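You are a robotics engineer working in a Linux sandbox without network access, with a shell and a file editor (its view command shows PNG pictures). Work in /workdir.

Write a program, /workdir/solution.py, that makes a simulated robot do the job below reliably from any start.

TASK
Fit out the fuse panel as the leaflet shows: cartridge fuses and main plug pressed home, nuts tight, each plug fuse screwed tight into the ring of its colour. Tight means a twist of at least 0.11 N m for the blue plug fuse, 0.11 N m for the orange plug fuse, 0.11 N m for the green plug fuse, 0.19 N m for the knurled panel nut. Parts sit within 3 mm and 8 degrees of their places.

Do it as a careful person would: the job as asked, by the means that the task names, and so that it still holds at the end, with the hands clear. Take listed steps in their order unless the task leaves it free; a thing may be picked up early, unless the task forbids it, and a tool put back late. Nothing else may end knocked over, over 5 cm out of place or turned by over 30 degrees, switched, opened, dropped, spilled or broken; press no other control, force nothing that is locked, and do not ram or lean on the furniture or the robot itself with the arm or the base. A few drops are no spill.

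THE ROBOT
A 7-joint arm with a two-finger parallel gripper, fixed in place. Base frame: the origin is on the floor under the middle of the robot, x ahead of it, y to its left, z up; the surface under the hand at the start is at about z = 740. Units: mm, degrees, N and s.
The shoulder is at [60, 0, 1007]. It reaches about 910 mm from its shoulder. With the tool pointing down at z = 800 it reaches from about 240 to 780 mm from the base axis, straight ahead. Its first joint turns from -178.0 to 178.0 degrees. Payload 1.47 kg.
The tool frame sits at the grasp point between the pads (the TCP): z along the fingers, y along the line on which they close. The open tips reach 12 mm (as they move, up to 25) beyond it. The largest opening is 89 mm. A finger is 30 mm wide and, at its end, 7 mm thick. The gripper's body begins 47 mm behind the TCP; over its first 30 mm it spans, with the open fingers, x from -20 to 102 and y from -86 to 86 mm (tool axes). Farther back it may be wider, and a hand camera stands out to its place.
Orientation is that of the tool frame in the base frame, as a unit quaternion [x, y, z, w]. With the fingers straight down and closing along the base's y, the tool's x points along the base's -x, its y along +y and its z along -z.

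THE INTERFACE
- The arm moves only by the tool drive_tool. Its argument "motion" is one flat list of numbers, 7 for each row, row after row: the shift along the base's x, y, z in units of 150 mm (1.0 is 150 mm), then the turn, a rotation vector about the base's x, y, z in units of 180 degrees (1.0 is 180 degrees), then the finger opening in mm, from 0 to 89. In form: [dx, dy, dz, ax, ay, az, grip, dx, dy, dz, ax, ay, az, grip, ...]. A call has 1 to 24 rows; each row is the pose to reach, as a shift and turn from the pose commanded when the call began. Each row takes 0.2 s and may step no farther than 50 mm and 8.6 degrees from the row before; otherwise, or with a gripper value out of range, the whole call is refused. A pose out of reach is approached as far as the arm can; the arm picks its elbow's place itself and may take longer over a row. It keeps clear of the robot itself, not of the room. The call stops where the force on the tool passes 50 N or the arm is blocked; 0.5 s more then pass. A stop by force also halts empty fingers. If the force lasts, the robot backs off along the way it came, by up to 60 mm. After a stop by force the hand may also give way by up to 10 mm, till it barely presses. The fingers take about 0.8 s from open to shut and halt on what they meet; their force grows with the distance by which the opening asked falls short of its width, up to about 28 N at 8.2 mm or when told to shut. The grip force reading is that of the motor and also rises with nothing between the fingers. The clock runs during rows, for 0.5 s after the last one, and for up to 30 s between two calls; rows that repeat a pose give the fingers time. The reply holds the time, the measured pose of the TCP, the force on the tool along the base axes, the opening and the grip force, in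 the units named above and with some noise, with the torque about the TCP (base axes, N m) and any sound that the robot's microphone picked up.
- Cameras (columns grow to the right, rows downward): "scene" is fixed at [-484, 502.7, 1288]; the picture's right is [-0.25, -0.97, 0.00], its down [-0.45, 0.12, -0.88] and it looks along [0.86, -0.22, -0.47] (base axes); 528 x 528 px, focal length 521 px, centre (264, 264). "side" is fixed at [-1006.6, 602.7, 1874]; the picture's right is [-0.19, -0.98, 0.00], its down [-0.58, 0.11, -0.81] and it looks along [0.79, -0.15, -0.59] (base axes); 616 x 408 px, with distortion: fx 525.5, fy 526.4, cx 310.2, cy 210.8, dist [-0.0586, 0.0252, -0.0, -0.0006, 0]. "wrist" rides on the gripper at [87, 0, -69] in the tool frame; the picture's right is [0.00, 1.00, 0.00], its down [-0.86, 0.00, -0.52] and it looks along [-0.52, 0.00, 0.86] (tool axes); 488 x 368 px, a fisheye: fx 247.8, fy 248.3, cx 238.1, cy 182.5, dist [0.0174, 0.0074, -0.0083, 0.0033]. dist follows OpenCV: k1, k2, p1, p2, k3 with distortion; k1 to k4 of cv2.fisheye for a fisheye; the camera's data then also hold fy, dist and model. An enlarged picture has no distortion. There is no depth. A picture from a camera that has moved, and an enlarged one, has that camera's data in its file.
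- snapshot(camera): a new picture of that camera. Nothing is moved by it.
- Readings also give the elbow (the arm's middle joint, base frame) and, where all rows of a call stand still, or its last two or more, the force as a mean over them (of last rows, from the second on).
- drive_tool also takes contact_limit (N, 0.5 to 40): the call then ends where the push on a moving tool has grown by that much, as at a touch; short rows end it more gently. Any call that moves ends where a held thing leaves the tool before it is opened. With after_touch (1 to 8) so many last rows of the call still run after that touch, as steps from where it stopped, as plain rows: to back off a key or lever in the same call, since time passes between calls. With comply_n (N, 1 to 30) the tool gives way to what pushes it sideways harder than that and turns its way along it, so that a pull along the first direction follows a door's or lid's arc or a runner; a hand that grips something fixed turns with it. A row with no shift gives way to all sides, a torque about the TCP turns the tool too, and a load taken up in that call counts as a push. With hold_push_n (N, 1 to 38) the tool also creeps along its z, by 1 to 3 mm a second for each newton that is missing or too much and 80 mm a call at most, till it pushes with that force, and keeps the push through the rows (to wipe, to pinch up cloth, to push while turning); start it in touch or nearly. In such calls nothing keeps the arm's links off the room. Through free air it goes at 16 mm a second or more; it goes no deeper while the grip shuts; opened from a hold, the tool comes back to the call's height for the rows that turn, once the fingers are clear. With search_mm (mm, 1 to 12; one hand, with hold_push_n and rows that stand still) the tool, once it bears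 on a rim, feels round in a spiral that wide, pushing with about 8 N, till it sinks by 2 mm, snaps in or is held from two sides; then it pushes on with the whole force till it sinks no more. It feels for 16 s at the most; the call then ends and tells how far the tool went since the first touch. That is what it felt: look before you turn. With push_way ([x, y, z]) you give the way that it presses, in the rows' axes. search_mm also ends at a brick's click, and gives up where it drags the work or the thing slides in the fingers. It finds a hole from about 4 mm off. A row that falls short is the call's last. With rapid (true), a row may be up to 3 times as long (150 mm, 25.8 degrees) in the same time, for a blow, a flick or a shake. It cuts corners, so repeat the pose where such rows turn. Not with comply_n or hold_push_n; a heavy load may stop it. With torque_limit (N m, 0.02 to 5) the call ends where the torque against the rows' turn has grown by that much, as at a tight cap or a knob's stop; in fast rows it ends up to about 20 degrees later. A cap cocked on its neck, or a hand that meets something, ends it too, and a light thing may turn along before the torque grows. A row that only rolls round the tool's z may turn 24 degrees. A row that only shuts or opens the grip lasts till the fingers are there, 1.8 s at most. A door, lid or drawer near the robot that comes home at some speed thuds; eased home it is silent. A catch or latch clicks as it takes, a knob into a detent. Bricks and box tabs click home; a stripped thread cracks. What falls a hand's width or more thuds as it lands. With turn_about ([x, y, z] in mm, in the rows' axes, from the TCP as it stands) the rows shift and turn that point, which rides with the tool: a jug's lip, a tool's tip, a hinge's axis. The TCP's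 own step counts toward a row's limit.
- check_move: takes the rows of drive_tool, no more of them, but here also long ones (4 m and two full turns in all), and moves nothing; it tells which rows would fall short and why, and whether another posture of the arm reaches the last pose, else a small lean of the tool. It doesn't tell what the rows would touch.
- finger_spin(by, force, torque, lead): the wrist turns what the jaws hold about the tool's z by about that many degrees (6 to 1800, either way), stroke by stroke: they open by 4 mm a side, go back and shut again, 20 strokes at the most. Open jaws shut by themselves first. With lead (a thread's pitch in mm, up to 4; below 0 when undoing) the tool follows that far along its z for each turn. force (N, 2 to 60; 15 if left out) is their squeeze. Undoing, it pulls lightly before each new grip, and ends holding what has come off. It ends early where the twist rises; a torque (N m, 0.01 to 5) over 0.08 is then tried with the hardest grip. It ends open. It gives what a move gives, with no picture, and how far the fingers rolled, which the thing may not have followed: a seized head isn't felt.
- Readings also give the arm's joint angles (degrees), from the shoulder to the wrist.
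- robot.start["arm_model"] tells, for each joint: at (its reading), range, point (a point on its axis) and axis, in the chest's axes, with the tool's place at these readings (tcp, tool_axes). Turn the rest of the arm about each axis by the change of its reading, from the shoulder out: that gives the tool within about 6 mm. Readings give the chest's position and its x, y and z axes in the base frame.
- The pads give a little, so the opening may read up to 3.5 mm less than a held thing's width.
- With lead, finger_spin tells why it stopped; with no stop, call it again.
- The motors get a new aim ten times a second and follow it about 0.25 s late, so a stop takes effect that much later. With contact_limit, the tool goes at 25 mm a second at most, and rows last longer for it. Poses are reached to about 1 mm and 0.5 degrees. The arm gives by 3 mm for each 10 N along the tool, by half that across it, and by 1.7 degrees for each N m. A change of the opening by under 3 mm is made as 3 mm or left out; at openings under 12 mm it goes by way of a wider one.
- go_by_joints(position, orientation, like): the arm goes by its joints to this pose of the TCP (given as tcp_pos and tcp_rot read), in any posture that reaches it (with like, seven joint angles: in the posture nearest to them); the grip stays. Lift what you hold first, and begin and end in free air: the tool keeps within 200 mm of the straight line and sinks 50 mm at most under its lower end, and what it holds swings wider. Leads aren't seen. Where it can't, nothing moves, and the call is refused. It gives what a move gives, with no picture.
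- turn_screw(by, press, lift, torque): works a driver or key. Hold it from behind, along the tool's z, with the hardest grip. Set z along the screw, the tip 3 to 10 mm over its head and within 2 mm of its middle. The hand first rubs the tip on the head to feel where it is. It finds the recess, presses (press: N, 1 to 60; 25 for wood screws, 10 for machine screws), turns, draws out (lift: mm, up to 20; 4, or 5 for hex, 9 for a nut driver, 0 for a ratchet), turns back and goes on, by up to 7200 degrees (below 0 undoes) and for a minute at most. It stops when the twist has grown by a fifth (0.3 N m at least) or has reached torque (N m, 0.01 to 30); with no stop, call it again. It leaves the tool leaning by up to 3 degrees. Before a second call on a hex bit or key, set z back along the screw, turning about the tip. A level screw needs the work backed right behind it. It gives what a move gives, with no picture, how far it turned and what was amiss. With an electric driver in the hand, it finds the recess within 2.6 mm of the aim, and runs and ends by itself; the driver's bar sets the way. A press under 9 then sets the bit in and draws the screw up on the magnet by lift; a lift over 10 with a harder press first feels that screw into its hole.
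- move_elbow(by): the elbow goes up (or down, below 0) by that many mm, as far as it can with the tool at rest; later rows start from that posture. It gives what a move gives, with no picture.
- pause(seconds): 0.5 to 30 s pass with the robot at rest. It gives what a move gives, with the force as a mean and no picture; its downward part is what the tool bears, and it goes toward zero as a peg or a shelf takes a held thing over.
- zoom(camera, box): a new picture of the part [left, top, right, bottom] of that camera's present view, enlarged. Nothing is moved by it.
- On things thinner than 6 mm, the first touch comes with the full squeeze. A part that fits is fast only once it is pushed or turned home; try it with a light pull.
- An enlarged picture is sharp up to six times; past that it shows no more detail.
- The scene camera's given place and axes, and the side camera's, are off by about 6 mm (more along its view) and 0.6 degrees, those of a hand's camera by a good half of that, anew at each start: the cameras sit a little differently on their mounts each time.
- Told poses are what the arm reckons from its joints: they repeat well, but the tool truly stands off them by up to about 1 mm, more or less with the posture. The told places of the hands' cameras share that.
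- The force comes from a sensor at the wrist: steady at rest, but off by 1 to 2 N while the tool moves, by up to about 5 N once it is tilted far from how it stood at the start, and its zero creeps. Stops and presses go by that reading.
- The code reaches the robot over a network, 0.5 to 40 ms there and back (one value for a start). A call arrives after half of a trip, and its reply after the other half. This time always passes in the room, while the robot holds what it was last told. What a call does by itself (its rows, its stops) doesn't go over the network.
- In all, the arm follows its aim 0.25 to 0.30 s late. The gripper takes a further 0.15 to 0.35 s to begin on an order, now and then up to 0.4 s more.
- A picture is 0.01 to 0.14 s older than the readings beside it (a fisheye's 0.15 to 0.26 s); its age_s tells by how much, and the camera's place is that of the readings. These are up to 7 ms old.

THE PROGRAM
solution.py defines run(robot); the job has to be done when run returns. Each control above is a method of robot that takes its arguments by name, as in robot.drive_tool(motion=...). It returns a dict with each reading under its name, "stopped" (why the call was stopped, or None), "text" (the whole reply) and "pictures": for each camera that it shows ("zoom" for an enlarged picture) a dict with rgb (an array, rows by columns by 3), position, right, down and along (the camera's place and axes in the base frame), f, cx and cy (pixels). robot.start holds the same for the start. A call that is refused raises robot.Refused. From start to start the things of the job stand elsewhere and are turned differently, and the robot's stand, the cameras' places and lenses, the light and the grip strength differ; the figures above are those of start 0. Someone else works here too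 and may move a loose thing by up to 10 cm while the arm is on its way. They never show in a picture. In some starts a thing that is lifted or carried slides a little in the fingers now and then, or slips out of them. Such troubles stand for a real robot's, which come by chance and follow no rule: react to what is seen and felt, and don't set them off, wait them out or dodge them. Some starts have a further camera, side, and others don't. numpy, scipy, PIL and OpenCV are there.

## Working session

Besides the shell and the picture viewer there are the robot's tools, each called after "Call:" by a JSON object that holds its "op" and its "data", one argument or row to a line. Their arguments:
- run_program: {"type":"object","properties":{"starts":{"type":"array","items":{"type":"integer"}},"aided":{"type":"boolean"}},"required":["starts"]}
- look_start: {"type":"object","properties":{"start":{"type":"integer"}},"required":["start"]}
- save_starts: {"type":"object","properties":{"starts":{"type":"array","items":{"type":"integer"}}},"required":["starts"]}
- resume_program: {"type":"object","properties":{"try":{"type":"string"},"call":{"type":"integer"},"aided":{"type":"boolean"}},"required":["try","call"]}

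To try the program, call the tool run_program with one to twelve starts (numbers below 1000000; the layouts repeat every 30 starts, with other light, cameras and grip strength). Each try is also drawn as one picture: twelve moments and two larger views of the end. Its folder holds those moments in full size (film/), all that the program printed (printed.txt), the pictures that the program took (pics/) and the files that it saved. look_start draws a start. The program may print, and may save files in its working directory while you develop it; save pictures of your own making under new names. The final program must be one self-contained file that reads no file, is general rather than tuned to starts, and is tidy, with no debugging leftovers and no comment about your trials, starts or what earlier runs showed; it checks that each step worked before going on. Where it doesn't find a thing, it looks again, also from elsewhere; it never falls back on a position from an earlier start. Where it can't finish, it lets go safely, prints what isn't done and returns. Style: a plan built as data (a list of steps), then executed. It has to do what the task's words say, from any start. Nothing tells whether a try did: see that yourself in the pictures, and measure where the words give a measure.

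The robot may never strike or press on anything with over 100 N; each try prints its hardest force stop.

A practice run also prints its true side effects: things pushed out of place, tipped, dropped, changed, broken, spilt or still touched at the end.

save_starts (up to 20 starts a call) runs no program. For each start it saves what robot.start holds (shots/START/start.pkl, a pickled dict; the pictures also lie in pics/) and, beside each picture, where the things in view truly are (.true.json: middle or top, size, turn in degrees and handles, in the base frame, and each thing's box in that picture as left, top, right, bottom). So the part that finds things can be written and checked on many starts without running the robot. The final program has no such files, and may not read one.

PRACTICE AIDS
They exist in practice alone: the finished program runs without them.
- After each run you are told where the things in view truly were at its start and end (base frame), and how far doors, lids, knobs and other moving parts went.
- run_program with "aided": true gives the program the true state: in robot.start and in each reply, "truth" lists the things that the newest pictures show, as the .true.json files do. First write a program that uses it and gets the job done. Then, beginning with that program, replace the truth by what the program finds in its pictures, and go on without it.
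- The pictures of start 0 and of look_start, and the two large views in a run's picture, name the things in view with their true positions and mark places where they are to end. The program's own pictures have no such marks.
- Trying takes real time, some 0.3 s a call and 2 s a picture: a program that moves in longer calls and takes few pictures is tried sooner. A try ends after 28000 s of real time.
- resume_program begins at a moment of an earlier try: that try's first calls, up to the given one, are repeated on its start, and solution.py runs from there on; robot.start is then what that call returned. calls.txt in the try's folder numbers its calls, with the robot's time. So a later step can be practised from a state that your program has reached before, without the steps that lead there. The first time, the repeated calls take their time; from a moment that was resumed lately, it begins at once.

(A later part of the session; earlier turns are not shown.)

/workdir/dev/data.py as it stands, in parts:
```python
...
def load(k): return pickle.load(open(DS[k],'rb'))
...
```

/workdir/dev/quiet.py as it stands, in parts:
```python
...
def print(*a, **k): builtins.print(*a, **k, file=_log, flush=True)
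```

```bash
cd /workdir; ls; ls src dev runs; wc -l src/*; cat src/a_geometry.py src/b_shapes.py
```

```text
dev
mont.py
pics
runs
shots
solution.py
src
start0
dev:
build.py
c1.py
cal.pkl
data.py
dims.py
e1.py
e2.py
e3.py
e4.py
e5.py
e6.py
e7.py
g1.py
g2.py
g3.py
g4.py
k1.py
k2.py
k3.py
k4.py
k5.py
k6.py
k7.py
pr.sh
quiet.py
sol.py
tile.py
v1.py
v2.py
v3.py
v4.py
vlib.py
x1.npy
x2.npy
xlib.py

runs:
002_start0
003_start0
004_start0
005_start0
006_start0
007_start0
008_start0
009_start1
009_start4
009_start6
009_start7
010_start0
010_start10
010_start11
010_start12
010_start13
010_start14
010_start15
010_start16
010_start17
010_start2
010_start8
010_start9

src:
a_geometry.py
b_shapes.py
c_vision.py
   87 src/a_geometry.py
  119 src/b_shapes.py
  358 src/c_vision.py
  564 total
"""Fit out the fuse panel: cartridge fuses, cover, nuts, plug fuses, main plug.

Lengths are in mm and angles in degrees. A pose is a 4 x 4 matrix in the base frame.
"""
import itertools
from dataclasses import dataclass, field

import cv2
import numpy as np
from scipy.ndimage import map_coordinates
from scipy.spatial.transform import Rotation

BENCH = 740.0
UP = np.array([0.0, 0.0, 1.0])


class Trouble(Exception):
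    """An attempt did not work out."""


# ---------------------------------------------------------------- geometry

def frame(at=(0, 0, 0), axes=None):
    pose = np.eye(4)
    pose[:3, 3] = at
    if axes is not None:
        pose[:3, :3] = axes
    return pose


def shift(x=0.0, y=0.0, z=0.0):
    return frame((x, y, z))


def spin(x=0.0, y=0.0, z=0.0):
    """The turn by this rotation vector."""
    return frame(axes=cv2.Rodrigues(np.radians([x, y, z]))[0])


def nudge(six):
    return shift(*six[:3]) @ spin(*six[3:])


def inverse(pose):
    return frame(-pose[:3, 3] @ pose[:3, :3], pose[:3, :3].T)


def carry(pose, points):
    return np.asarray(points, float) @ pose[:3, :3].T + pose[:3, 3]


def turned(pose, turn):
    """The pose after a turn, given in base axes, about its own origin."""
    return frame(pose[:3, 3], turn[:3, :3] @ pose[:3, :3])


def turn_between(old, new):
    return Rotation.from_matrix(new[:3, :3] @ old[:3, :3].T).as_rotvec(degrees=True)


def unit(vector):
    return vector / np.maximum(np.linalg.norm(vector, axis=-1, keepdims=True), 1e-9)


def angle(a, b):
    return np.degrees(np.arccos(np.clip(np.sum(unit(a) * unit(b), axis=-1), -1, 1)))


def swing(a, b):
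    """The shortest turn that takes direction a to direction b."""
    return spin(*unit(np.cross(a, b)) * angle(a, b))


def bearing(vector):
    return np.degrees(np.arctan2(vector[1], vector[0]))


def wrap(degrees):
    return (degrees + 180) % 360 - 180


def apart(a, b):
    return np.linalg.norm(a[:3, 3] - b[:3, 3])


def ramp(value, low, high):
    return np.clip((value - low) / (high - low), 0, 1)


# ---------------------------------------------------------------- shapes
# A shape is a list of convex pieces (look, corner points), painted in this order.

def lathe(*profile, at=(0, 0), sides=32):
    """A body of revolution through these (radius, height) pairs."""
    turn = np.arange(sides) * 2 * np.pi / sides
    return np.vstack([np.c_[at[0] + r * np.cos(turn), at[1] + r * np.sin(turn), np.full(sides, z)]
                      for r, z in profile])


def slab(xs, ys, zs, corner=0.0):
    """A box between these bounds, its upright edges rounded by `corner`."""
    if not corner:
        return np.array(list(itertools.product(xs, ys, zs)), float)
    centres = itertools.product((xs[0] + corner, xs[1] - corner), (ys[0] + corner, ys[1] - corner))
    return np.vstack([lathe(*[(corner, z) for z in zs], at=c, sides=12) for c in centres])


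def moved(shape, pose, plain=False):
    return [(None if plain else look, carry(pose, points)) for look, points in shape]


SOCKETS = [(35, 32), (90, 32), (35, -32), (90, -32)]
STUDS = [(-137, 0), (137, 0)]
CLIPS = [(-96.6, 26.1), (-96.6, -26.1)]
MAIN_SOCKET = (-45, 0)
RIM, SOCKET_TOP, COVER_TOP, STUD_TOP = 34.0, 36.0, 37.0, 45.5

PANEL_CASE = [
    ('grey', slab((-151.7, 151.7), (-65.8, 65.8), (0, RIM), 6)),
    ('dark', slab((-149.5, 149.5), (-63.2, 63.2), (RIM - 0.3,), 3)),
    ('light', slab((11, 114.2), (-57.9, 57.9), (4, 15))),
    *[('copper', carry(shift(x, y) @ spin(z=turn), np.vstack([slab((14, 29), (-10.1, 10.1), (10, 15)),
                                                              slab((17, 29), (-10.1, 10.1), (25.5,))])))
      for x, y in CLIPS for turn in (0, 180)],
    *[(None, lathe((18.7, 15), (18.7, SOCKET_TOP), at=at)) for at in SOCKETS],
    (None, lathe((22, 10), (22, SOCKET_TOP), at=MAIN_SOCKET)),
]
PANEL_TOPS = [
    *[piece for at in SOCKETS for piece in (('light', lathe((18.9, SOCKET_TOP), at=at)),
                                            ('dark', lathe((13.4, SOCKET_TOP - 1), at=at)))],
    (None, lathe((22, SOCKET_TOP), at=MAIN_SOCKET)),
    *[('dark', lathe((3.1, SOCKET_TOP + 0.6), at=(MAIN_SOCKET[0], y))) for y in (-11, 11)],
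    *[(None, lathe((6, RIM), (3, STUD_TOP), at=at)) for at in STUDS],
]
PANEL = PANEL_CASE + PANEL_TOPS

COVER_PLATE = [
    ('grey', slab((-152.1, 152.1), (-66.1, 66.1), (0, 3), 6)),
    ('light', slab((-130.3, -73.3), (20, 56.2), (3,))),
    *[piece for at in SOCKETS for piece in (('ring', lathe((25.9, 3), at=at)), (None, lathe((21.5, 3), at=at)))],
    (None, lathe((23.5, 3), at=MAIN_SOCKET)),
]
HANDLE_X = -3.5
COVER_HANDLE = [('black', slab((HANDLE_X - 4.8, HANDLE_X + 4.8), (-21.5, 21.5), (3, 22.5)))]
COVER = COVER_PLATE + COVER_HANDLE

CARTRIDGE = [
    ('brass', lathe((6.6, -25.3), (7, -24.7), (7, -13.3))),
    ('red', lathe((6.6, -13.3), (6.6, 13.3))),
    ('brass', lathe((7, 13.3), (7, 24.7), (6.6, 25.3))),
]
NUT = [
    ('dark', lathe((3.3, -7.3))),
    ('steel', lathe((7.5, -7.3), (7.5, -2.3))),
    ('steel', lathe((12.2, -2.3), (12.2, 6), (11.6, 7.3))),
    ('dark', lathe((3.35, 6.4))),
]
MAIN_PLUG = [
    *[('copper', lathe((2, -22), (3, -21), (3, -7), at=(x, 0), sides=12)) for x in (-11, 11)],
    ('black', lathe((21.5, -7), (21.5, 1.3), (20, 2.8))),
    ('red', np.vstack([slab((-18.8, 18.8), (-5.9, 5.9), (2.8, 20.5), 2),
                       slab((-17.3, 17.3), (-4.4, 4.4), (22.2,), 1)])),
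]


def plug_fuse(colour):
    return [('brass', lathe((7, -18), (13, -12), (13, 3.8))),
            (colour, lathe((16.3, 3.8), (16.3, 16.5), (15.1, 18))),
            ('label', lathe((9.6, 18.3)))]


BOARD = [
    ('pine', slab((-58, 58), (-125, 125), (0, 8))),
    (None, slab((-31, 31), (61, 121), (0, 24))),
    *[('dark', lathe((3.5, 24), at=(0, y))) for y in (80, 102)],
    *[(None, slab(xs, (y - 10, y + 10), (0, 17))) for y in (18.5, -29) for xs in ((-24, -15), (15, 24))],
]
LOADED_BOARD = [(None, points) for _, points in BOARD[:2]] + BOARD[2:] + [
    piece for y in (18.5, -29) for piece in moved(CARTRIDGE, shift(0, y, 21) @ spin(y=90))]
BLOCK = [
    ('pine', slab((-58, 58), (-62, 62), (0, 22))),
    *[('dark', lathe((13.5, 22), at=at)) for at in itertools.product((-30, 30), (-32, 32))],
]
CARTON = [('navy', slab((-42.5, 42.5), (-20, 20), (0, 19))), ('light', slab((-37, 37), (-14, 14), (19,)))]
LEAFLET = [('label', np.vstack([slab((-210, 210), (0,), (0,)), slab((-210, 210), (134,), (265,))]))]
LEAFLET_FOOT = [('grey', slab((-207, 207), (0, 16), (0,))), ('wood', slab((-230, 230), (-18, -2), (0,)))]
LEAFLET_BODY = np.vstack([LEAFLET[0][1], slab((-210, 210), (193,), (0,))])


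def tip_reach(opening):
    """How far the fingertips stand beyond the TCP."""
    return np.sqrt(55 ** 2 - (opening / 2 - 9.03) ** 2) - 30.04


def finger_solids(opening):
    inner, tip = opening / 2, tip_reach(opening)
    knee_y, knee_z = 55 + 0.35 * opening, -45 - 0.28 * opening
    pad = np.vstack([slab((-15, 15), (inner, inner + 7), (tip,)),
                     slab((-15, 15), (inner, inner + 11), (tip - 38,))])
    link = np.vstack([slab((-13, 13), (inner + 2, inner + 18), (tip - 40,)),
                      slab((-13, 13), (knee_y,), (knee_z - 8, knee_z + 8)),
                      slab((-13, 13), (15,), (-70,))])
    return [solid * (1, side, 1) for solid in (pad, link) for side in (-1, 1)]


PALM = np.vstack([slab((-23, 23), (-51, 51), (-47,)), slab((-27, 27), (-51, 51), (-75,))])
```

```bash
cd /workdir; cat src/c_vision.py
```

```text
# ---------------------------------------------------------------- vision
# A look rates each pixel from 0 to 1 by its log colour, taken relative to the bench's wood:
# u is red over green, v is blue over green, l is brightness.

def plainness(u, v):
    return ramp(v - u, 0.2, 0.36) * ramp(v - u, 0.95, 0.75) * ramp(u + v, -0.45, -0.25)


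LOOKS = {
    'blue': lambda u, v, l: ramp(v - u, 0.8, 1.05),
    'green': lambda u, v, l: ramp(-u - v / 2, 0.4, 0.6) * ramp(v, 0.3, 0.1),
    'orange': lambda u, v, l: ramp(u, 0.15, 0.27) * ramp(v, -0.2, -0.35),
    'red': lambda u, v, l: ramp(u, 0.22, 0.4) * ramp(v, -0.22, -0.08),
    'copper': lambda u, v, l: ramp(u, 0.12, 0.25) * ramp(v, 0.05, -0.08),
    'brass': lambda u, v, l: ramp(v + 1.3 * u, -0.18, -0.35) * ramp(np.abs(u), 0.33, 0.2),
    'grey': lambda u, v, l: plainness(u, v),
    'steel': lambda u, v, l: plainness(u, v) * ramp(l, -0.55, -0.15),
    'black': lambda u, v, l: ramp(v - u, 0.12, 0.28) * ramp(l, -0.05, -0.4),
    'label': lambda u, v, l: ramp(v - u, 0.1, 0.25) * ramp(v - u, 0.95, 0.75) * ramp(u, -0.6, -0.45),
    'light': lambda u, v, l: ramp(v - u, 0.1, 0.25) * ramp(l, 0.1, 0.45),
    'dark': lambda u, v, l: ramp(l, 0.1, -0.35),
    'wood': lambda u, v, l: ramp(np.abs(v - u + 0.05), 0.4, 0.25) * ramp(np.abs(v + 1.3 * u), 0.3, 0.2),
    'pine': lambda u, v, l: ramp(v - u, 0.25, 0.1) * ramp(l, -0.25, 0.15),
    'navy': lambda u, v, l: ramp(v - u, 0.6, 0.85),
    'pale': lambda u, v, l: ramp(l + v - u, -1, 2),
    'ring': lambda *colour: np.max([LOOKS[name](*colour) for name in COLOURS], axis=0),
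}
COLOURS = ('blue', 'orange', 'green')
SHADES = {'light': 1, 'dark': -1}
FAINT = {'steel': 0.5, 'pine': 0.5, 'black': 0.3}


def log_colour(rgb):
    return np.log(np.asarray(rgb, np.float32) + 6)


class Eye:
    """What is known of one camera: the error of its told place and how wood looks to it."""

    def __init__(self, picture):
        self.fix = np.eye(4)
        self.learn_wood(picture['rgb'].reshape(-1, 3))

    def learn_wood(self, pixels):
        colour = log_colour(pixels)
        self.wood = log_colour((100, 72, 46))
        for radius in (0.2, 0.15, 0.12):
            off = colour - self.wood
            woody = (np.hypot(off[:, 0] - off[:, 1], off[:, 2] - off[:, 1]) < radius) & (np.abs(off[:, 1]) < 0.6)
            if woody.any():
                self.wood = np.median(colour[woody], axis=0)


class View:
    """One picture; `cover` holds the solids that hide parts of it."""

    def __init__(self, picture, eye, cover=()):
        self.picture, self.eye, self.cover = picture, eye, list(cover)
        self.size = picture['rgb'].shape[:2]
        self.focal = np.array([picture['f'], picture.get('fy', picture['f'])])
        self.centre = np.array([picture['cx'], picture['cy']]) - 0.5
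        self.fisheye = picture.get('model') == 'fisheye'
        axes = np.array([picture['right'], picture['down'], picture['along']]).T
        self.told = frame(picture['position'], Rotation.from_matrix(axes).as_matrix())
        self.smooth = cv2.GaussianBlur(picture['rgb'].astype(np.float32), (0, 0), 0.8)
        self.maps = {}

    @property
    def pose(self):
        return self.told @ self.eye.fix

    def project(self, points, told=False):
        local = carry(inverse(self.told if told else self.pose), points)
        flat, depth = local[..., :2], local[..., 2:]
        if not self.fisheye:
            return flat / np.maximum(depth, 1.0) * self.focal + self.centre
        off = np.arctan2(np.linalg.norm(flat, axis=-1, keepdims=True), depth)
        bent = off * np.polyval([*self.picture['dist'][::-1], 1], np.minimum(off, 1.3) ** 2)
        return unit(flat) * bent * self.focal + self.centre

    def ray(self, pixel):
        return unit(self.pose[:3, :3] @ np.r_[(pixel - self.centre) / self.focal, 1])

    def pixels_per_mm(self, point):
        return self.focal[0] / np.linalg.norm(point - self.pose[:3, 3])

    def look(self, name):
        if name not in self.maps:
            colour = log_colour(self.smooth) - self.eye.wood
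            red, green, blue = np.moveaxis(colour, 2, 0)
            self.maps[name] = LOOKS[name](red - green, blue - green, colour.mean(2)).astype(np.float32)
        return self.maps[name]

    def seen(self):
        """1 where the picture shows the room, 0 where it is hidden or blank."""
        hidden = (paint([self.project(solid) for solid in self.cover], self.size) > 0).astype(np.uint8)
        if self.fisheye:
            rows, columns = np.indices(self.size)
            hidden[np.hypot(columns - self.centre[0], rows - self.centre[1]) > 1.02 * self.focal[0]] = 1
        return 1 - cv2.dilate(hidden, np.ones((7, 7), np.uint8)).astype(np.float32)


class Chart:
    """Several views laid out on one level plane, as if seen from straight above."""

    def __init__(self, views, plane, half, step):
        self.views, self.plane, self.half, self.step = views, plane, np.array(half), step
        xs, ys = np.meshgrid(*[np.arange(-h, h + step / 2, step) for h in half])
        self.points = carry(plane, np.dstack([xs, ys, 0 * xs]))
        self.size = xs.shape
        self.sources = [view.project(self.points).astype(np.float32) for view in views]
        self.weights = [self.lay(view.seen(), source) * unit(view.pose[:3, 3] - self.points)[..., 2] ** 2
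                        for view, source in zip(views, self.sources)]
        self.maps = {}

    @staticmethod
    def lay(image, source):
        return cv2.remap(image, source, None, cv2.INTER_LINEAR)

    def project(self, points):
        return (carry(inverse(self.plane), points)[..., :2] + self.half) / self.step

    def look(self, name):
        if name not in self.maps:
            total = sum(self.lay(view.look(name), source) * weight
                        for view, source, weight in zip(self.views, self.sources, self.weights))
            self.maps[name] = (total / (sum(self.weights) + 1e-6)).astype(np.float32)
        return self.maps[name]

    def seen(self):
        return (sum(self.weights) > 0.02).astype(np.float32)

    def scores(self, shape, heading):
        """How well the shape, turned to this heading, matches at each point: from -1 to 1."""
        pose = self.plane @ spin(z=heading)
        outlines = [self.project(carry(pose, points)) - self.half / self.step for _, points in shape]
        score, area = correlate(self.look, self.seen(), shape, outlines, 4 / self.step)
        return score / area

    def blobs(self, name, radius):
        """Round patches of one look that stand out from their surroundings: (contrast, point)."""
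        span = np.arange(-int(radius * 2 / self.step), int(radius * 2 / self.step) + 1) * self.step
        distance = np.hypot(*np.meshgrid(span, span))
        means = []
        for zone in (distance <= radius, (distance > radius * 1.4) & (distance <= radius * 2)):
            kernel = zone.astype(np.float32) / zone.sum()
            means.append(cv2.filter2D(self.look(name), -1, kernel))
        contrast = means[0] - means[1]
        peaks = (contrast == cv2.dilate(contrast, np.ones((len(span),) * 2, np.uint8))) & (contrast > 0.1)
        return list(zip(contrast[peaks], self.points[peaks]))

    def best(self, shape, headings, allowed=1.0):
        found = []
        for heading in headings:
            score = self.scores(shape, heading) * allowed
            at = np.unravel_index(np.argmax(score), score.shape)
            found.append((score[at], frame(self.points[at], (self.plane @ spin(z=heading))[:3, :3])))
        return max(found, key=lambda entry: entry[0])


def paint(outlines, size):
    """A picture of piece numbers, from 1 on, with later pieces over earlier ones."""
    labels = np.zeros(size, np.uint8)
    for number, outline in enumerate(outlines, 1):
        hull = cv2.convexHull(np.round(np.clip(outline, -2e4, 2e4) * 16).astype(np.int32))
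        cv2.fillConvexPoly(labels, hull, number, shift=4)
    return labels


def stencils(shape, labels, border):
    """For each look, +1 where the shape shows it and less than 0 in a border round the shape."""
    width = 2 * max(1, round(border)) + 1
    around = (cv2.dilate(labels, np.ones((width, width), np.uint8)) > 0) & (labels == 0)
    rim = cv2.dilate(around.astype(np.uint8), np.ones((5, 5), np.uint8)) > 0
    result = {}
    for name in {look for look, _ in shape if look}:
        own = np.array([False] + [look == name for look, _ in shape])[labels]
        beside = cv2.dilate((own & rim).astype(np.uint8), np.ones((width, width), np.uint8)) > 0
        result[name] = own.astype(np.float32) - 0.5 * (around & beside).astype(np.float32)
    return result


def correlate(look, seen, shape, outlines, border):
    """The match of a shape, outlined about pixel (0, 0), at every pixel; and its highest value."""
    reach = int(np.abs(np.vstack(outlines)).max() + border + 2)
    labels = paint([outline + reach for outline in outlines], (2 * reach + 1,) * 2)
    score, area = 0, 0
    for name, stencil in stencils(shape, labels, border).items():
        score = score + cv2.filter2D((2 * look(name) - 1) * seen, -1, stencil, borderType=cv2.BORDER_CONSTANT)
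        area += np.abs(stencil).sum()
    return score, area


def ordered(shape, pose, view, stacked):
    """The pieces of a stack along its own z, far ones first."""
    if not stacked:
        return shape
    level = carry(inverse(pose), view.pose[:3, 3])[2]
    return sorted(shape, key=lambda piece: -abs(level - piece[1][:, 2].mean()) - (piece[0] != 'dark') * 3)


def sample(image, pixels):
    return map_coordinates(image, [pixels[..., 1], pixels[..., 0]], order=1)


def outline_points(view, shape, pose):
    """Points along the visible outline of each piece, with their outward normals in the picture."""
    outlines = [view.project(carry(pose, points)) for _, points in shape]
    labels, seen = paint(outlines, view.size), view.seen()
    for number, ((look, points), outline) in enumerate(zip(shape, outlines), 1):
        if look is None:
            continue
        hull = cv2.convexHull(outline.astype(np.float32), returnPoints=False)[:, 0]
        loop = np.r_[hull, hull[0]]
        run = np.r_[0, np.cumsum(np.linalg.norm(np.diff(outline[loop], axis=0), axis=1))]
        steps = np.linspace(0, run[-1], int(np.clip(run[-1] / 4, 12, 150)), endpoint=False)
        model, ahead = (np.stack([np.interp(steps + d, run, points[loop, k]) for k in range(3)], 1)
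                        for d in (0.1, 0.2))
        pixels = view.project(carry(pose, model))
        normals = unit(view.project(carry(pose, ahead)) - pixels)[:, ::-1] * (1, -1)
        inside = np.all((pixels > 5) & (pixels < np.array(view.size[::-1]) - 6), axis=1)
        model, pixels, normals = model[inside], pixels[inside], normals[inside]
        inner, outer = (labels[tuple(np.round(pixels + d * normals).astype(int).T[::-1])] for d in (-1.5, 2.5))
        alike = np.array([False] + [other == look and look not in SHADES for other, _ in shape])
        keep = (inner == number) & (outer < number) & ~alike[outer] & (sample(seen, pixels) > 0.99)
        if keep.any():
            yield look, model[keep], pixels[keep], normals[keep]


def edge_marks(view, shape, pose, reach):
    """Pairs the shape's outline with the picture's edges that lie within `reach` mm of it."""
    span = max(1.5, reach * view.pixels_per_mm(pose[:3, 3]))
    offsets = np.arange(-np.ceil(span) - 3, np.ceil(span) + 3.1, 0.5)
    rows = [np.zeros((0, 8))]
    for look, model, pixels, normals in outline_points(view, shape, pose):
        line = pixels[:, None] + normals[:, None] * offsets[:, None]
        colour = np.sqrt(np.stack([sample(view.smooth[..., k], line) for k in range(3)], -1) + 6)
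        drop = (colour[:, 4:-6] - colour[:, 6:-4])
        if look in SHADES:
            strength = SHADES[look] * drop.sum(2) / np.sqrt(3)
        else:
            member = sample(view.look(look), line)
            gate = np.maximum(ramp(member[:, :-10] - member[:, 10:], 0.1, 0.5), FAINT.get(look, 0))
            strength = np.linalg.norm(drop, axis=2) * gate
        peak = np.argmax(strength[:, 1:-1], axis=1) + 1
        before, top, after = (strength[np.arange(len(peak)), peak + k] for k in (-1, 0, 1))
        offset = offsets[5 + peak] + 0.25 * (before - after) / np.minimum(before - 2 * top + after, -1e-6)
        weight = ramp(top, 0.12, 0.4) * (top >= np.maximum(before, after))
        offset = np.where(weight > 0, offset, 0)
        rows.append(np.c_[model, pixels + normals * offset[:, None], normals, weight])
    return np.vstack(rows)


def misses(view, pose, marks):
    return np.sum((view.project(carry(pose, marks[:, :3])) - marks[:, 3:5]) * marks[:, 5:7], axis=1)


def adjust(shape, place, views, spread, reaches, stacked=False):
    """Finds the values x, each within about its spread, for which place(x) fits the views' edges."""
    x, spread = np.zeros(len(spread)), np.array(spread, float)
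    for reach in reaches:
        pose = place(x)
        marks = [edge_marks(view, ordered(shape, pose, view, stacked), pose, reach) for view in views]
        trust = np.concatenate([m[:, 7] for m in marks])
        slack = np.concatenate([np.full(len(m), max(0.5, reach * view.pixels_per_mm(pose[:3, 3]) / 3))
                                for view, m in zip(views, marks)])

        def errors(values):
            trial = place(values)
            return np.concatenate([misses(view, trial, m) for view, m in zip(views, marks)]) / slack

        slope = np.stack([errors(x + 0.01 * step) for step in np.eye(len(x))], 1)
        error = errors(x)
        slope = (slope - error[:, None]) / 0.01
        change = np.zeros(len(x))
        for _ in range(4):
            weight = trust / (1 + (error + slope @ change) ** 2) / 4
            normal = slope.T @ (slope * weight[:, None]) + np.diag(spread ** -2)
            change = -np.linalg.solve(normal, slope.T @ (weight * error) + x / spread ** 2)
        x = x + change
    hits = (trust > 0.2) & (np.abs(error + slope @ change) < 2)
    return place(x), hits.mean() if len(hits) >= 20 else 0.0


def refine(shape, pose, views, spread, reaches=(2.5, 2, 1.2, 0.7, 0.5), stacked=False, axes=None):
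    """The pose that best fits the edges, and the share of the outline that lies on an edge.

    The spread is that of a shift and a turn in `axes` (the base's if left out).
    """
    pivot = frame(pose[:3, 3], None if axes is None else axes[:3, :3])
    return adjust(shape, lambda x: pivot @ nudge(x) @ inverse(pivot) @ pose, views, spread, reaches, stacked)


def calibrate(eye, shape, pose, views):
    """Corrects the hand camera's told place so that a known shape fits all views at once."""
    def place(x):
        eye.fix = nudge(x[6:])
        return pose @ nudge(x[:6])

    spread = (15, 15, 0.15, 0.05, 0.05, 5, 5, 5, 6, 0.5, 0.5, 0.5)
    return adjust(shape, place, views, spread, (9, 7, 5, 3, 2, 1.2, 0.8, 0.8))


class Patch:
    """The part of an enlarged view around one point, scaled down for matching."""

    RESOLUTION, HALF = 1.3, 70

    def __init__(self, view, point):
        self.view, self.scale = view, self.RESOLUTION / view.pixels_per_mm(point)
        self.offset = self.HALF - view.project(point) * self.scale
        self.seen, self.maps = self.lay(view.seen()), {}

    def lay(self, image):
        soft = cv2.GaussianBlur(image, (0, 0), 0.4 / self.scale)
        return cv2.warpAffine(soft, np.c_[np.eye(2) * self.scale, self.offset], (2 * self.HALF + 1,) * 2)

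    def look(self, name):
        if name not in self.maps:
            self.maps[name] = self.lay(self.view.look(name))
        return self.maps[name]

    def match(self, shape, pose, limit):
        """The shape's best match within `limit` mm: its score, the highest score possible, its ray."""
        shape = ordered(shape, pose, self.view, True)
        middle = self.view.project(pose[:3, 3])
        outlines = [(self.view.project(carry(pose, points)) - middle) * self.scale for _, points in shape]
        score, area = correlate(self.look, self.seen, shape, outlines, 2.5)
        rows, columns = np.indices(score.shape)
        x, y = middle * self.scale + self.offset
        score[np.hypot(columns - x, rows - y) > max(0.75, limit * self.RESOLUTION)] = -1e9
        at = np.unravel_index(np.argmax(score), score.shape)
        return score[at], area, self.view.ray((at[::-1] - self.offset) / self.scale)


def meet(origins, rays, guess):
    """The point nearest to these rays; the guess settles what they leave open."""
    across = [np.eye(3) - np.outer(ray, ray) for ray in rays]
    return np.linalg.solve(sum(across) + 2e-3 * np.eye(3),
                           sum(a @ origin for a, origin in zip(across, origins)) + 2e-3 * guess)


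def recognise(shape, attitudes, views, point, limit=20):
    """The pose of a small part near `point`, and how well it matches, up to 1."""
    patches = [Patch(view, point) for view in views]
    origins = [view.pose[:3, 3] for view in views]
    rough = []
    for attitude in attitudes:
        scores, _, rays = zip(*[patch.match(shape, shift(*point) @ attitude, limit) for patch in patches])
        rough.append((sum(scores), shift(*meet(origins, rays, point)) @ attitude))
    fine = []
    for _, pose in sorted(rough, key=lambda entry: -entry[0])[:5]:
        pose, fit = refine(shape, pose, views, (5, 5, 5, 12, 12, 12), (3, 2.5, 2, 1.2, 0.7, 0.5), True)
        scores, areas, _ = zip(*[patch.match(shape, pose, 0.8) for patch in patches])
        fine.append((sum(scores) * (0.5 + fit), pose, min(fit + 0.15, sum(scores) / sum(areas) + 0.15)))
    return max(fine, key=lambda entry: entry[0])[1:]
```

```bash
cd /workdir; cat dev/data.py dev/build.py dev/tile.py dev/k7.py dev/quiet.py dev/pr.sh
```

```text
import pickle,glob,numpy as np
from scipy.spatial.transform import Rotation as Rot
fs=sorted(glob.glob('/workdir/runs/009*/data.pkl')+glob.glob('/workdir/runs/010*/data.pkl'),key=lambda f:int(f.split('start')[1].split('/')[0]))
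DS={int(f.split('start')[1].split('/')[0]):f for f in fs}
def load(k): return pickle.load(open(DS[k],'rb'))
def th(D,name): return [t for t in D['truth'] if t['name']==name]
import cv2, sys, time
sys.path.insert(0,'/workdir/dev')
import sol as S
from tile import tile
np.set_printoptions(precision=2,suppress=True,linewidth=200)
def toolof(r): return S.frame(r['tcp_pos'],Rot.from_quat(r['tcp_rot']).as_matrix())
def mk(r,p,eye):
    T=toolof(r); return S.View(p,eye,[S.carry(T,s) for s in S.finger_solids(r['width'])+[S.PALM]])
def truepose(t,z=None):
    c=np.array(t['centre'],float)
    if z is not None: c[2]=z
    return S.shift(*c)@S.spin(z=t.get('yaw',0))
def overlay(view,shape,pose,z=2,stacked=False,reach=1.,im=None,crop=None):
    if im is None: im=cv2.resize(view.picture['rgb'][:,:,::-1],None,fx=z,fy=z,interpolation=cv2.INTER_CUBIC)
    im=np.ascontiguousarray(im)
    m=S.edge_marks(view,S.ordered(shape,pose,view,stacked),pose,reach)
    P=view.project(S.carry(pose,m[:,:3]))
    for u,w in zip((P+.5)*z-.5,m[:,7]): cv2.circle(im,(int(u[0]*16),int(u[1]*16)),14,(0,255,0) if w>.2 else (255,0,255),-1,cv2.LINE_AA,4)
    cs,_=cv2.findContours(cv2.resize((1-view.seen()).astype(np.uint8),None,fx=z,fy=z,interpolation=cv2.INTER_NEAREST),cv2.RETR_LIST,cv2.CHAIN_APPROX_NONE); cv2.drawContours(im,cs,-1,(255,255,0),1)
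    return im
import sys,glob,re
final='--final' in sys.argv
out=''
for f in sorted(glob.glob('/workdir/src/*.py')):
    if final and f.endswith('_dev.py'): continue
    for l in open(f):
        if '#DEV' in l and final: continue
        out+=l
open('/workdir/solution.py','w').write(out); open('/workdir/dev/sol.py','w').write(out)
import sys, cv2, numpy as np, os
def tile(files, out, cols=3, size=488):
    ims=[]
    for f in files:
        im=cv2.imread(f) if isinstance(f,str) else f
        s=size/max(im.shape[:2]); im=cv2.resize(im,None,fx=s,fy=s,interpolation=cv2.INTER_AREA if s<1 else cv2.INTER_CUBIC)
        c=np.zeros((size,size,3),np.uint8); c[:im.shape[0],:im.shape[1]]=im[:size,:size]
        if isinstance(f,str): cv2.putText(c,os.path.basename(f)[:-4],(4,14),0,0.45,(0,255,255),1)
        ims.append(c)
    while len(ims)%cols: ims.append(np.zeros_like(ims[0]))
    cv2.imwrite(out,np.vstack([np.hstack(ims[i:i+cols]) for i in range(0,len(ims),cols)]))
if __name__=='__main__':
    tile(sys.argv[3:],'/workdir/pics/t.png',int(sys.argv[1]),int(sys.argv[2]))
from dims import *
from sol import *
from scipy.stats import siegelslopes
cal=pickle.load(open('cal.pkl','rb')); obs=[]
def err(P,t,off=(0,0,0)):
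    T=truepose(t,740); d=inverse(T)@P; return '(%.0f %.0f %.1f)'%(d[0,3]-off[0],d[1,3]-off[1],wrap(2*bearing(d[:3,0]))/2)
for k in DS:
    D=load(k); eye=Eye(D['views'][0][2]); eye.learn_wood(np.vstack([v[2]['rgb'].reshape(-1,3) for v in D['views'][:3]])); eye.fix,P=cal[k]; t0=time.time()
    V=[mk(v[1],v[2],eye) for v in D['views'] if v[0]=='survey']; s=f'{k} '
    C=Chart(V,P@shift(300,-50),(200,180),2); g=cv2.Sobel(cv2.GaussianBlur(C.look('pale'),(0,0),1.5),-1,1,0)*cv2.erode(C.seen(),np.ones((9,9)))
    q=carry(inverse(P),C.points[np.arange(len(g)),g.argmax(1)]); r=siegelslopes(q[:,0],q[:,1]); s+='wall %.1f %.3f '%(r[1],r[0])
    C=Chart(V,P@shift(0,140),(480,130),3); sc,L=C.best(LEAFLET_FOOT,np.arange(-24,25,1.5)); t=th(D,'fuse panel leaflet')[0]
    s+='leaf %.2f %s'%(sc,err(L,t,(0,-96.5))); L,f=refine(LEAFLET,L,V,(10,10,.01,.01,.01,2),(12,8,4,2)); s+='%.2f %s '%(f,err(L,t,(0,-96.5))); obs.append([V,L])
    for nm,sh,z,hs in(('fuse parts board',LOADED_BOARD,21,range(-30,31,4)),('drilled fuse block',BLOCK,22,range(-45,46,5)),('projector bulb carton',CARTON,19,range(-90,90,10)),('panel cover',COVER,3,[*range(-15,16,3),*range(165,196,3)])):
        C=Chart(V,P@shift(-60,-60,z),(480,240),3); sc,B=C.best(sh,hs); B=B@shift(z=-z); tt=th(D,nm)
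        s+=' %s %.2f %s'%(nm.split()[-1],sc,err(B,tt[0]) if tt else '')
        B,f=refine(BOARD if 'board' in nm else sh,B,V,(4,4,.01,.01,.01,3),(5,3,2)); s+='%.2f %s'%(f,err(B,tt[0]) if tt else '')
    print(s,'%.1fs'%(time.time()-t0))
fitdims(lambda p:[('label',np.vstack([slab((-p['w'],p['w']),(0,),(0,)),slab((-p['w'],p['w']),(p['y'],),(265,))]))],dict(w=210,y=134),['w','y'],obs,reach=6,rounds=4,prior=30,spread=(5,5,.01,.01,.01,2))
import builtins
_log = open('log.txt', 'w')
def print(*a, **k): builtins.print(*a, **k, file=_log, flush=True)
#!/bin/bash
# compact print of a run's output
sed -e "s/\"joints allow a turn[^\"]*\",\? \?//" -e "s/'stops so far[^']*'//" -e 's/ q \[[^]]*\]//' -e "s/stop None //" -e "/^zoom/d" -e "s/'mean force: /'mf /" runs/$1*/printed.txt | cut -c1-${2:-220}
```

```bash
cd /workdir; cat dev/xlib.py; cat dev/c1.py; python3 -c "
import json
d=json.load(open('shots/0/pics/'+[f for f in __import__('os').listdir('shots/0/pics') if 'scene.true' in f][0]))
print(json.dumps(d)[:5000])
"
```

```text
import numpy as np, time, pickle, cv2
from scipy.spatial.transform import Rotation as Rot
np.set_printoptions(precision=2, suppress=True, linewidth=160)
def Rz(a): return Rot.from_euler('z', a, degrees=True).as_matrix()
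def down(yaw, tilt=0.0):
    """tool x points to `yaw`; tilt>0 swings the fingers toward the camera side"""
    return Rz(yaw) @ np.diag([1., -1., -1.]) @ Rot.from_euler('y', tilt, degrees=True).as_matrix()
class Arm:
    def __init__(s, robot):
        s.robot = robot; s.r = robot.start; s.sync(); s.grip = min(89., s.r['width']); s.log = []
        s.truth = {}; s.take(s.r)
    def take(s, r):
        if 'tcp_pos' in r: s.r = r
        if 'truth' in r: s.T = r['truth']
    def sync(s):
        s.p = np.array(s.r['tcp_pos']); s.R = Rot.from_quat(s.r['tcp_rot']).as_matrix()
    @property
    def pos(s): return np.array(s.r['tcp_pos'])
    @property
    def rot(s): return Rot.from_quat(s.r['tcp_rot']).as_matrix()
    def show(s, tag=''):
        r = s.r
        print(tag, 't', r['t'], 'p', r['tcp_pos'], 'cmd', s.p, 'F', r['contact_force'], 'M', r['moment'], 'w', r['width'], r['grasp_force'], 'q', r['joint angles'], 'stop', r['stopped'], '|', [l for l in r['text'].split('\n') if l.split(':')[0] not in ('t','tcp_pos','tcp_rot','contact_force','moment','width','grasp_force','joint angles','elbow','chest position','chest axes')])
    def move(s, p=None, R=None, grip=None, step=40., turn=8., hold=0, **kw):
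        p = s.p if p is None else np.array(p, float); R = s.R if R is None else R
        if grip is not None: s.grip = grip
        while True:
            d = p - s.p; w = Rot.from_matrix(R @ s.R.T).as_rotvec(degrees=True)
            n = max(1, int(np.ceil(max(np.linalg.norm(d) / step, np.linalg.norm(w) / turn))))
            m = min(n, 24 - hold)
            rows = [[*(d * k / n / 150), *(w * k / n / 180), s.grip] for k in range(1, m + 1)]
            if m == n: rows += [rows[-1]] * hold
            s.take(s.robot.drive_tool(motion=[float(v) for r in rows for v in r], **kw))
            if s.r['stopped']:
                s.sync(); return False
            s.p = s.p + d * m / n; s.R = Rot.from_rotvec(w * m / n, degrees=True).as_matrix() @ s.R
            if m == n: return True
    def call(s, name, **kw):
        s.take(getattr(s.robot, name)(**kw)); s.sync(); return s.r
    def joints(s, p, R, like=None):
        kw = {} if like is None else dict(like=[float(v) for v in like])
        return s.call('go_by_joints', position=[float(v) for v in p], orientation=[float(v) for v in Rot.from_matrix(R).as_quat()], **kw)
    def zoom_at(s, X, half, cam=None):
        R = s.rot; c = s.pos + R @ [87, 0, -69]
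        A = np.array([R @ [0, 1, 0], R @ [-0.856, 0, -0.518], R @ [-0.518, 0, 0.856]])
        v = A @ (np.array(X) - c); th = np.arctan2(np.hypot(v[0], v[1]), v[2]); u = v[:2] / np.hypot(v[0], v[1]) * th * 248 + [238, 182.5]
        h = 248 * half / np.linalg.norm(v)
        box = [max(0, u[0] - h), max(0, u[1] - h), min(488, u[0] + h), min(368, u[1] + h)]
        r = s.robot.zoom(camera='wrist', box=[int(round(b)) for b in box])
        pic = r['pictures']['zoom']
        print('zoom', np.round(box), r['text'][:60], pic['f'], pic['cx'], pic['cy'], pic['rgb'].shape)
        return pic
def thing(T, name, k=0):
    return [t for t in T if t['name'] == name][k]
def exact(a, p, R=None, n=3):
    p = np.array(p, float); a.move(p, R, hold=1)
    for i in range(n):
        e = p - a.pos
        if np.linalg.norm(e) < .25: break
        a.move(a.p + e, hold=1)
def tr(a, name): print('   TRUTH', [(t['centre'], t['yaw'], t['tilt']) for t in a.T if t['name'] == name])
import sys; sys.path.insert(0,'dev')
from data import *; import cv2
from tile import tile
# colour statistics: chroma histograms of close-ups, shifted by the bench's median chroma
H=np.zeros((500,700,3),np.float32); N=np.zeros((500,700)); H2=np.zeros((500,700,3),np.float32); N2=np.zeros((500,700))
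for k in DS:
    D=load(k); s=D['views'][0][2]['rgb'][20:200,170:240].reshape(-1,3).astype(float); b=np.median(np.log(s+6),0)
    s2=D['views'][2][2]['rgb'][20:150,250:340].reshape(-1,3).astype(float); b2=np.median(np.log(s2+6),0)
    w=D['views'][1][2]['rgb'][-8:,200:280].reshape(-1,3).astype(float); w=np.median(np.log(w+6),0)
    print(k,np.exp(b).round()-6,(b-b[1])[[0,2]].round(2),np.exp(b2).round()-6,(b2-b2[1])[[0,2]].round(2),'hand',np.exp(w).round()-6,(w-w[1])[[0,2]].round(2))
    for v in D['views'][3:]:
        im=cv2.GaussianBlur(v[2]['rgb'].astype(np.float32),(0,0),1.5)[::2,::2].reshape(-1,3); L=np.log(im+6)-b
        u=L[:,0]-L[:,1]; vv=L[:,2]-L[:,1]; l=L.mean(1)
        i=np.clip((250-vv*160).astype(int),0,499); j=np.clip((350+u*230).astype(int),0,699)
        np.add.at(H,(i,j),im[:,::-1]); np.add.at(N,(i,j),1)
        i=np.clip((250-l*110).astype(int),0,499); j=np.clip((350+(u-vv)*170).astype(int),0,699)
        np.add.at(H2,(i,j),im[:,::-1]); np.add.at(N2,(i,j),1)
out=[]
for H,N,sx,sy in((H,N,230,160),(H2,N2,170,110)):
    a=np.clip(np.log1p(N)/5,0,1)[...,None]; im=(H/np.maximum(N,1)[...,None]*a+255*(1-a)).astype(np.uint8)
    for g in np.arange(-2,2.01,.5):
        cv2.line(im,(int(350+g*sx),0),(int(350+g*sx),499),(200,200,0),1); cv2.line(im,(0,int(250-g*sy)),(699,int(250-g*sy)),(200,200,0),1)
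        cv2.putText(im,str(g),(int(350+g*sx),12),0,.4,(0,0,0)); cv2.putText(im,str(g),(0,int(250-g*sy)),0,.4,(0,0,0))
    out.append(im)
cv2.imwrite('pics/t.png',np.hstack(out))
{"time_s": 0.0, "things": [{"name": "panel cover", "centre": [344.0, 288.0, 751.0], "size": [304.0, 132.0, 23.0], "yaw": -46.0, "tilt": 0, "foot_top_z": [740.0, 763.0], "box": [185, 279, 324, 373]}, {"name": "cartridge fuse", "centre": [204.0, 498.0, 761.0], "size": [51.0, 14.0, 14.0], "yaw": -45.0, "tilt": 8, "foot_top_z": [753.0, 769.0], "box": [140, 361, 168, 386]}, {"name": "cartridge fuse", "centre": [237.0, 532.0, 761.0], "size": [51.0, 14.0, 14.0], "yaw": -45.0, "tilt": 8, "foot_top_z": [753.0, 769.0], "box": [117, 352, 145, 376]}, {"name": "knurled panel nut", "centre": [243.0, 460.0, 755.0], "size": [24.0, 24.0, 15.0], "yaw": -2.0, "tilt": 0, "foot_top_z": [748.0, 763.0], "box": [168, 350, 183, 364]}, {"name": "knurled panel nut", "centre": [165.0, 462.0, 755.0], "size": [24.0, 24.0, 15.0], "yaw": -64.0, "tilt": 0, "foot_top_z": [748.0, 763.0], "box": [172, 379, 188, 394]}, {"name": "blue plug fuse", "centre": [483.0, 122.0, 758.0], "size": [33.0, 33.0, 36.0], "yaw": -39.0, "tilt": 0, "foot_top_z": [740.0, 776.0], "box": [309, 259, 324, 278]}, {"name": "orange plug fuse", "centre": [562.0, 28.0, 758.0], "size": [33.0, 33.0, 36.0], "yaw": -65.0, "tilt": 0, "foot_top_z": [740.0, 776.0], "box": [335, 241, 349, 258]}, {"name": "green plug fuse", "centre": [742.0, 245.0, 758.0], "size": [33.0, 33.0, 36.0], "yaw": 136.0, "tilt": 0, "foot_top_z": [740.0, 776.0], "box": [231, 222, 244, 238]}, {"name": "blue plug fuse", "centre": [640.0, 68.0, 758.0], "size": [33.0, 33.0, 36.0], "yaw": 43.0, "tilt": 0, "foot_top_z": [740.0, 776.0], "box": [309, 230, 322, 247]}, {"name": "main plug", "centre": [97.0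, 549.0, 762.0], "size": [43.0, 43.0, 44.0], "yaw": 165.0, "tilt": 0, "foot_top_z": [740.0, 784.0], "box": [107, 411, 139, 441]}, {"name": "fuse panel", "centre": [463.0, 421.0, 763.0], "size": [304.0, 132.0, 46.0], "yaw": -45.0, "tilt": 0, "foot_top_z": [740.0, 785.0], "box": [106, 251, 248, 342]}, {"name": "drilled fuse block", "centre": [587.0, 191.0, 751.0], "size": [116.0, 124.0, 22.0], "yaw": -45.0, "tilt": 0, "foot_top_z": [740.0, 762.0], "box": [239, 238, 308, 276]}]}
```

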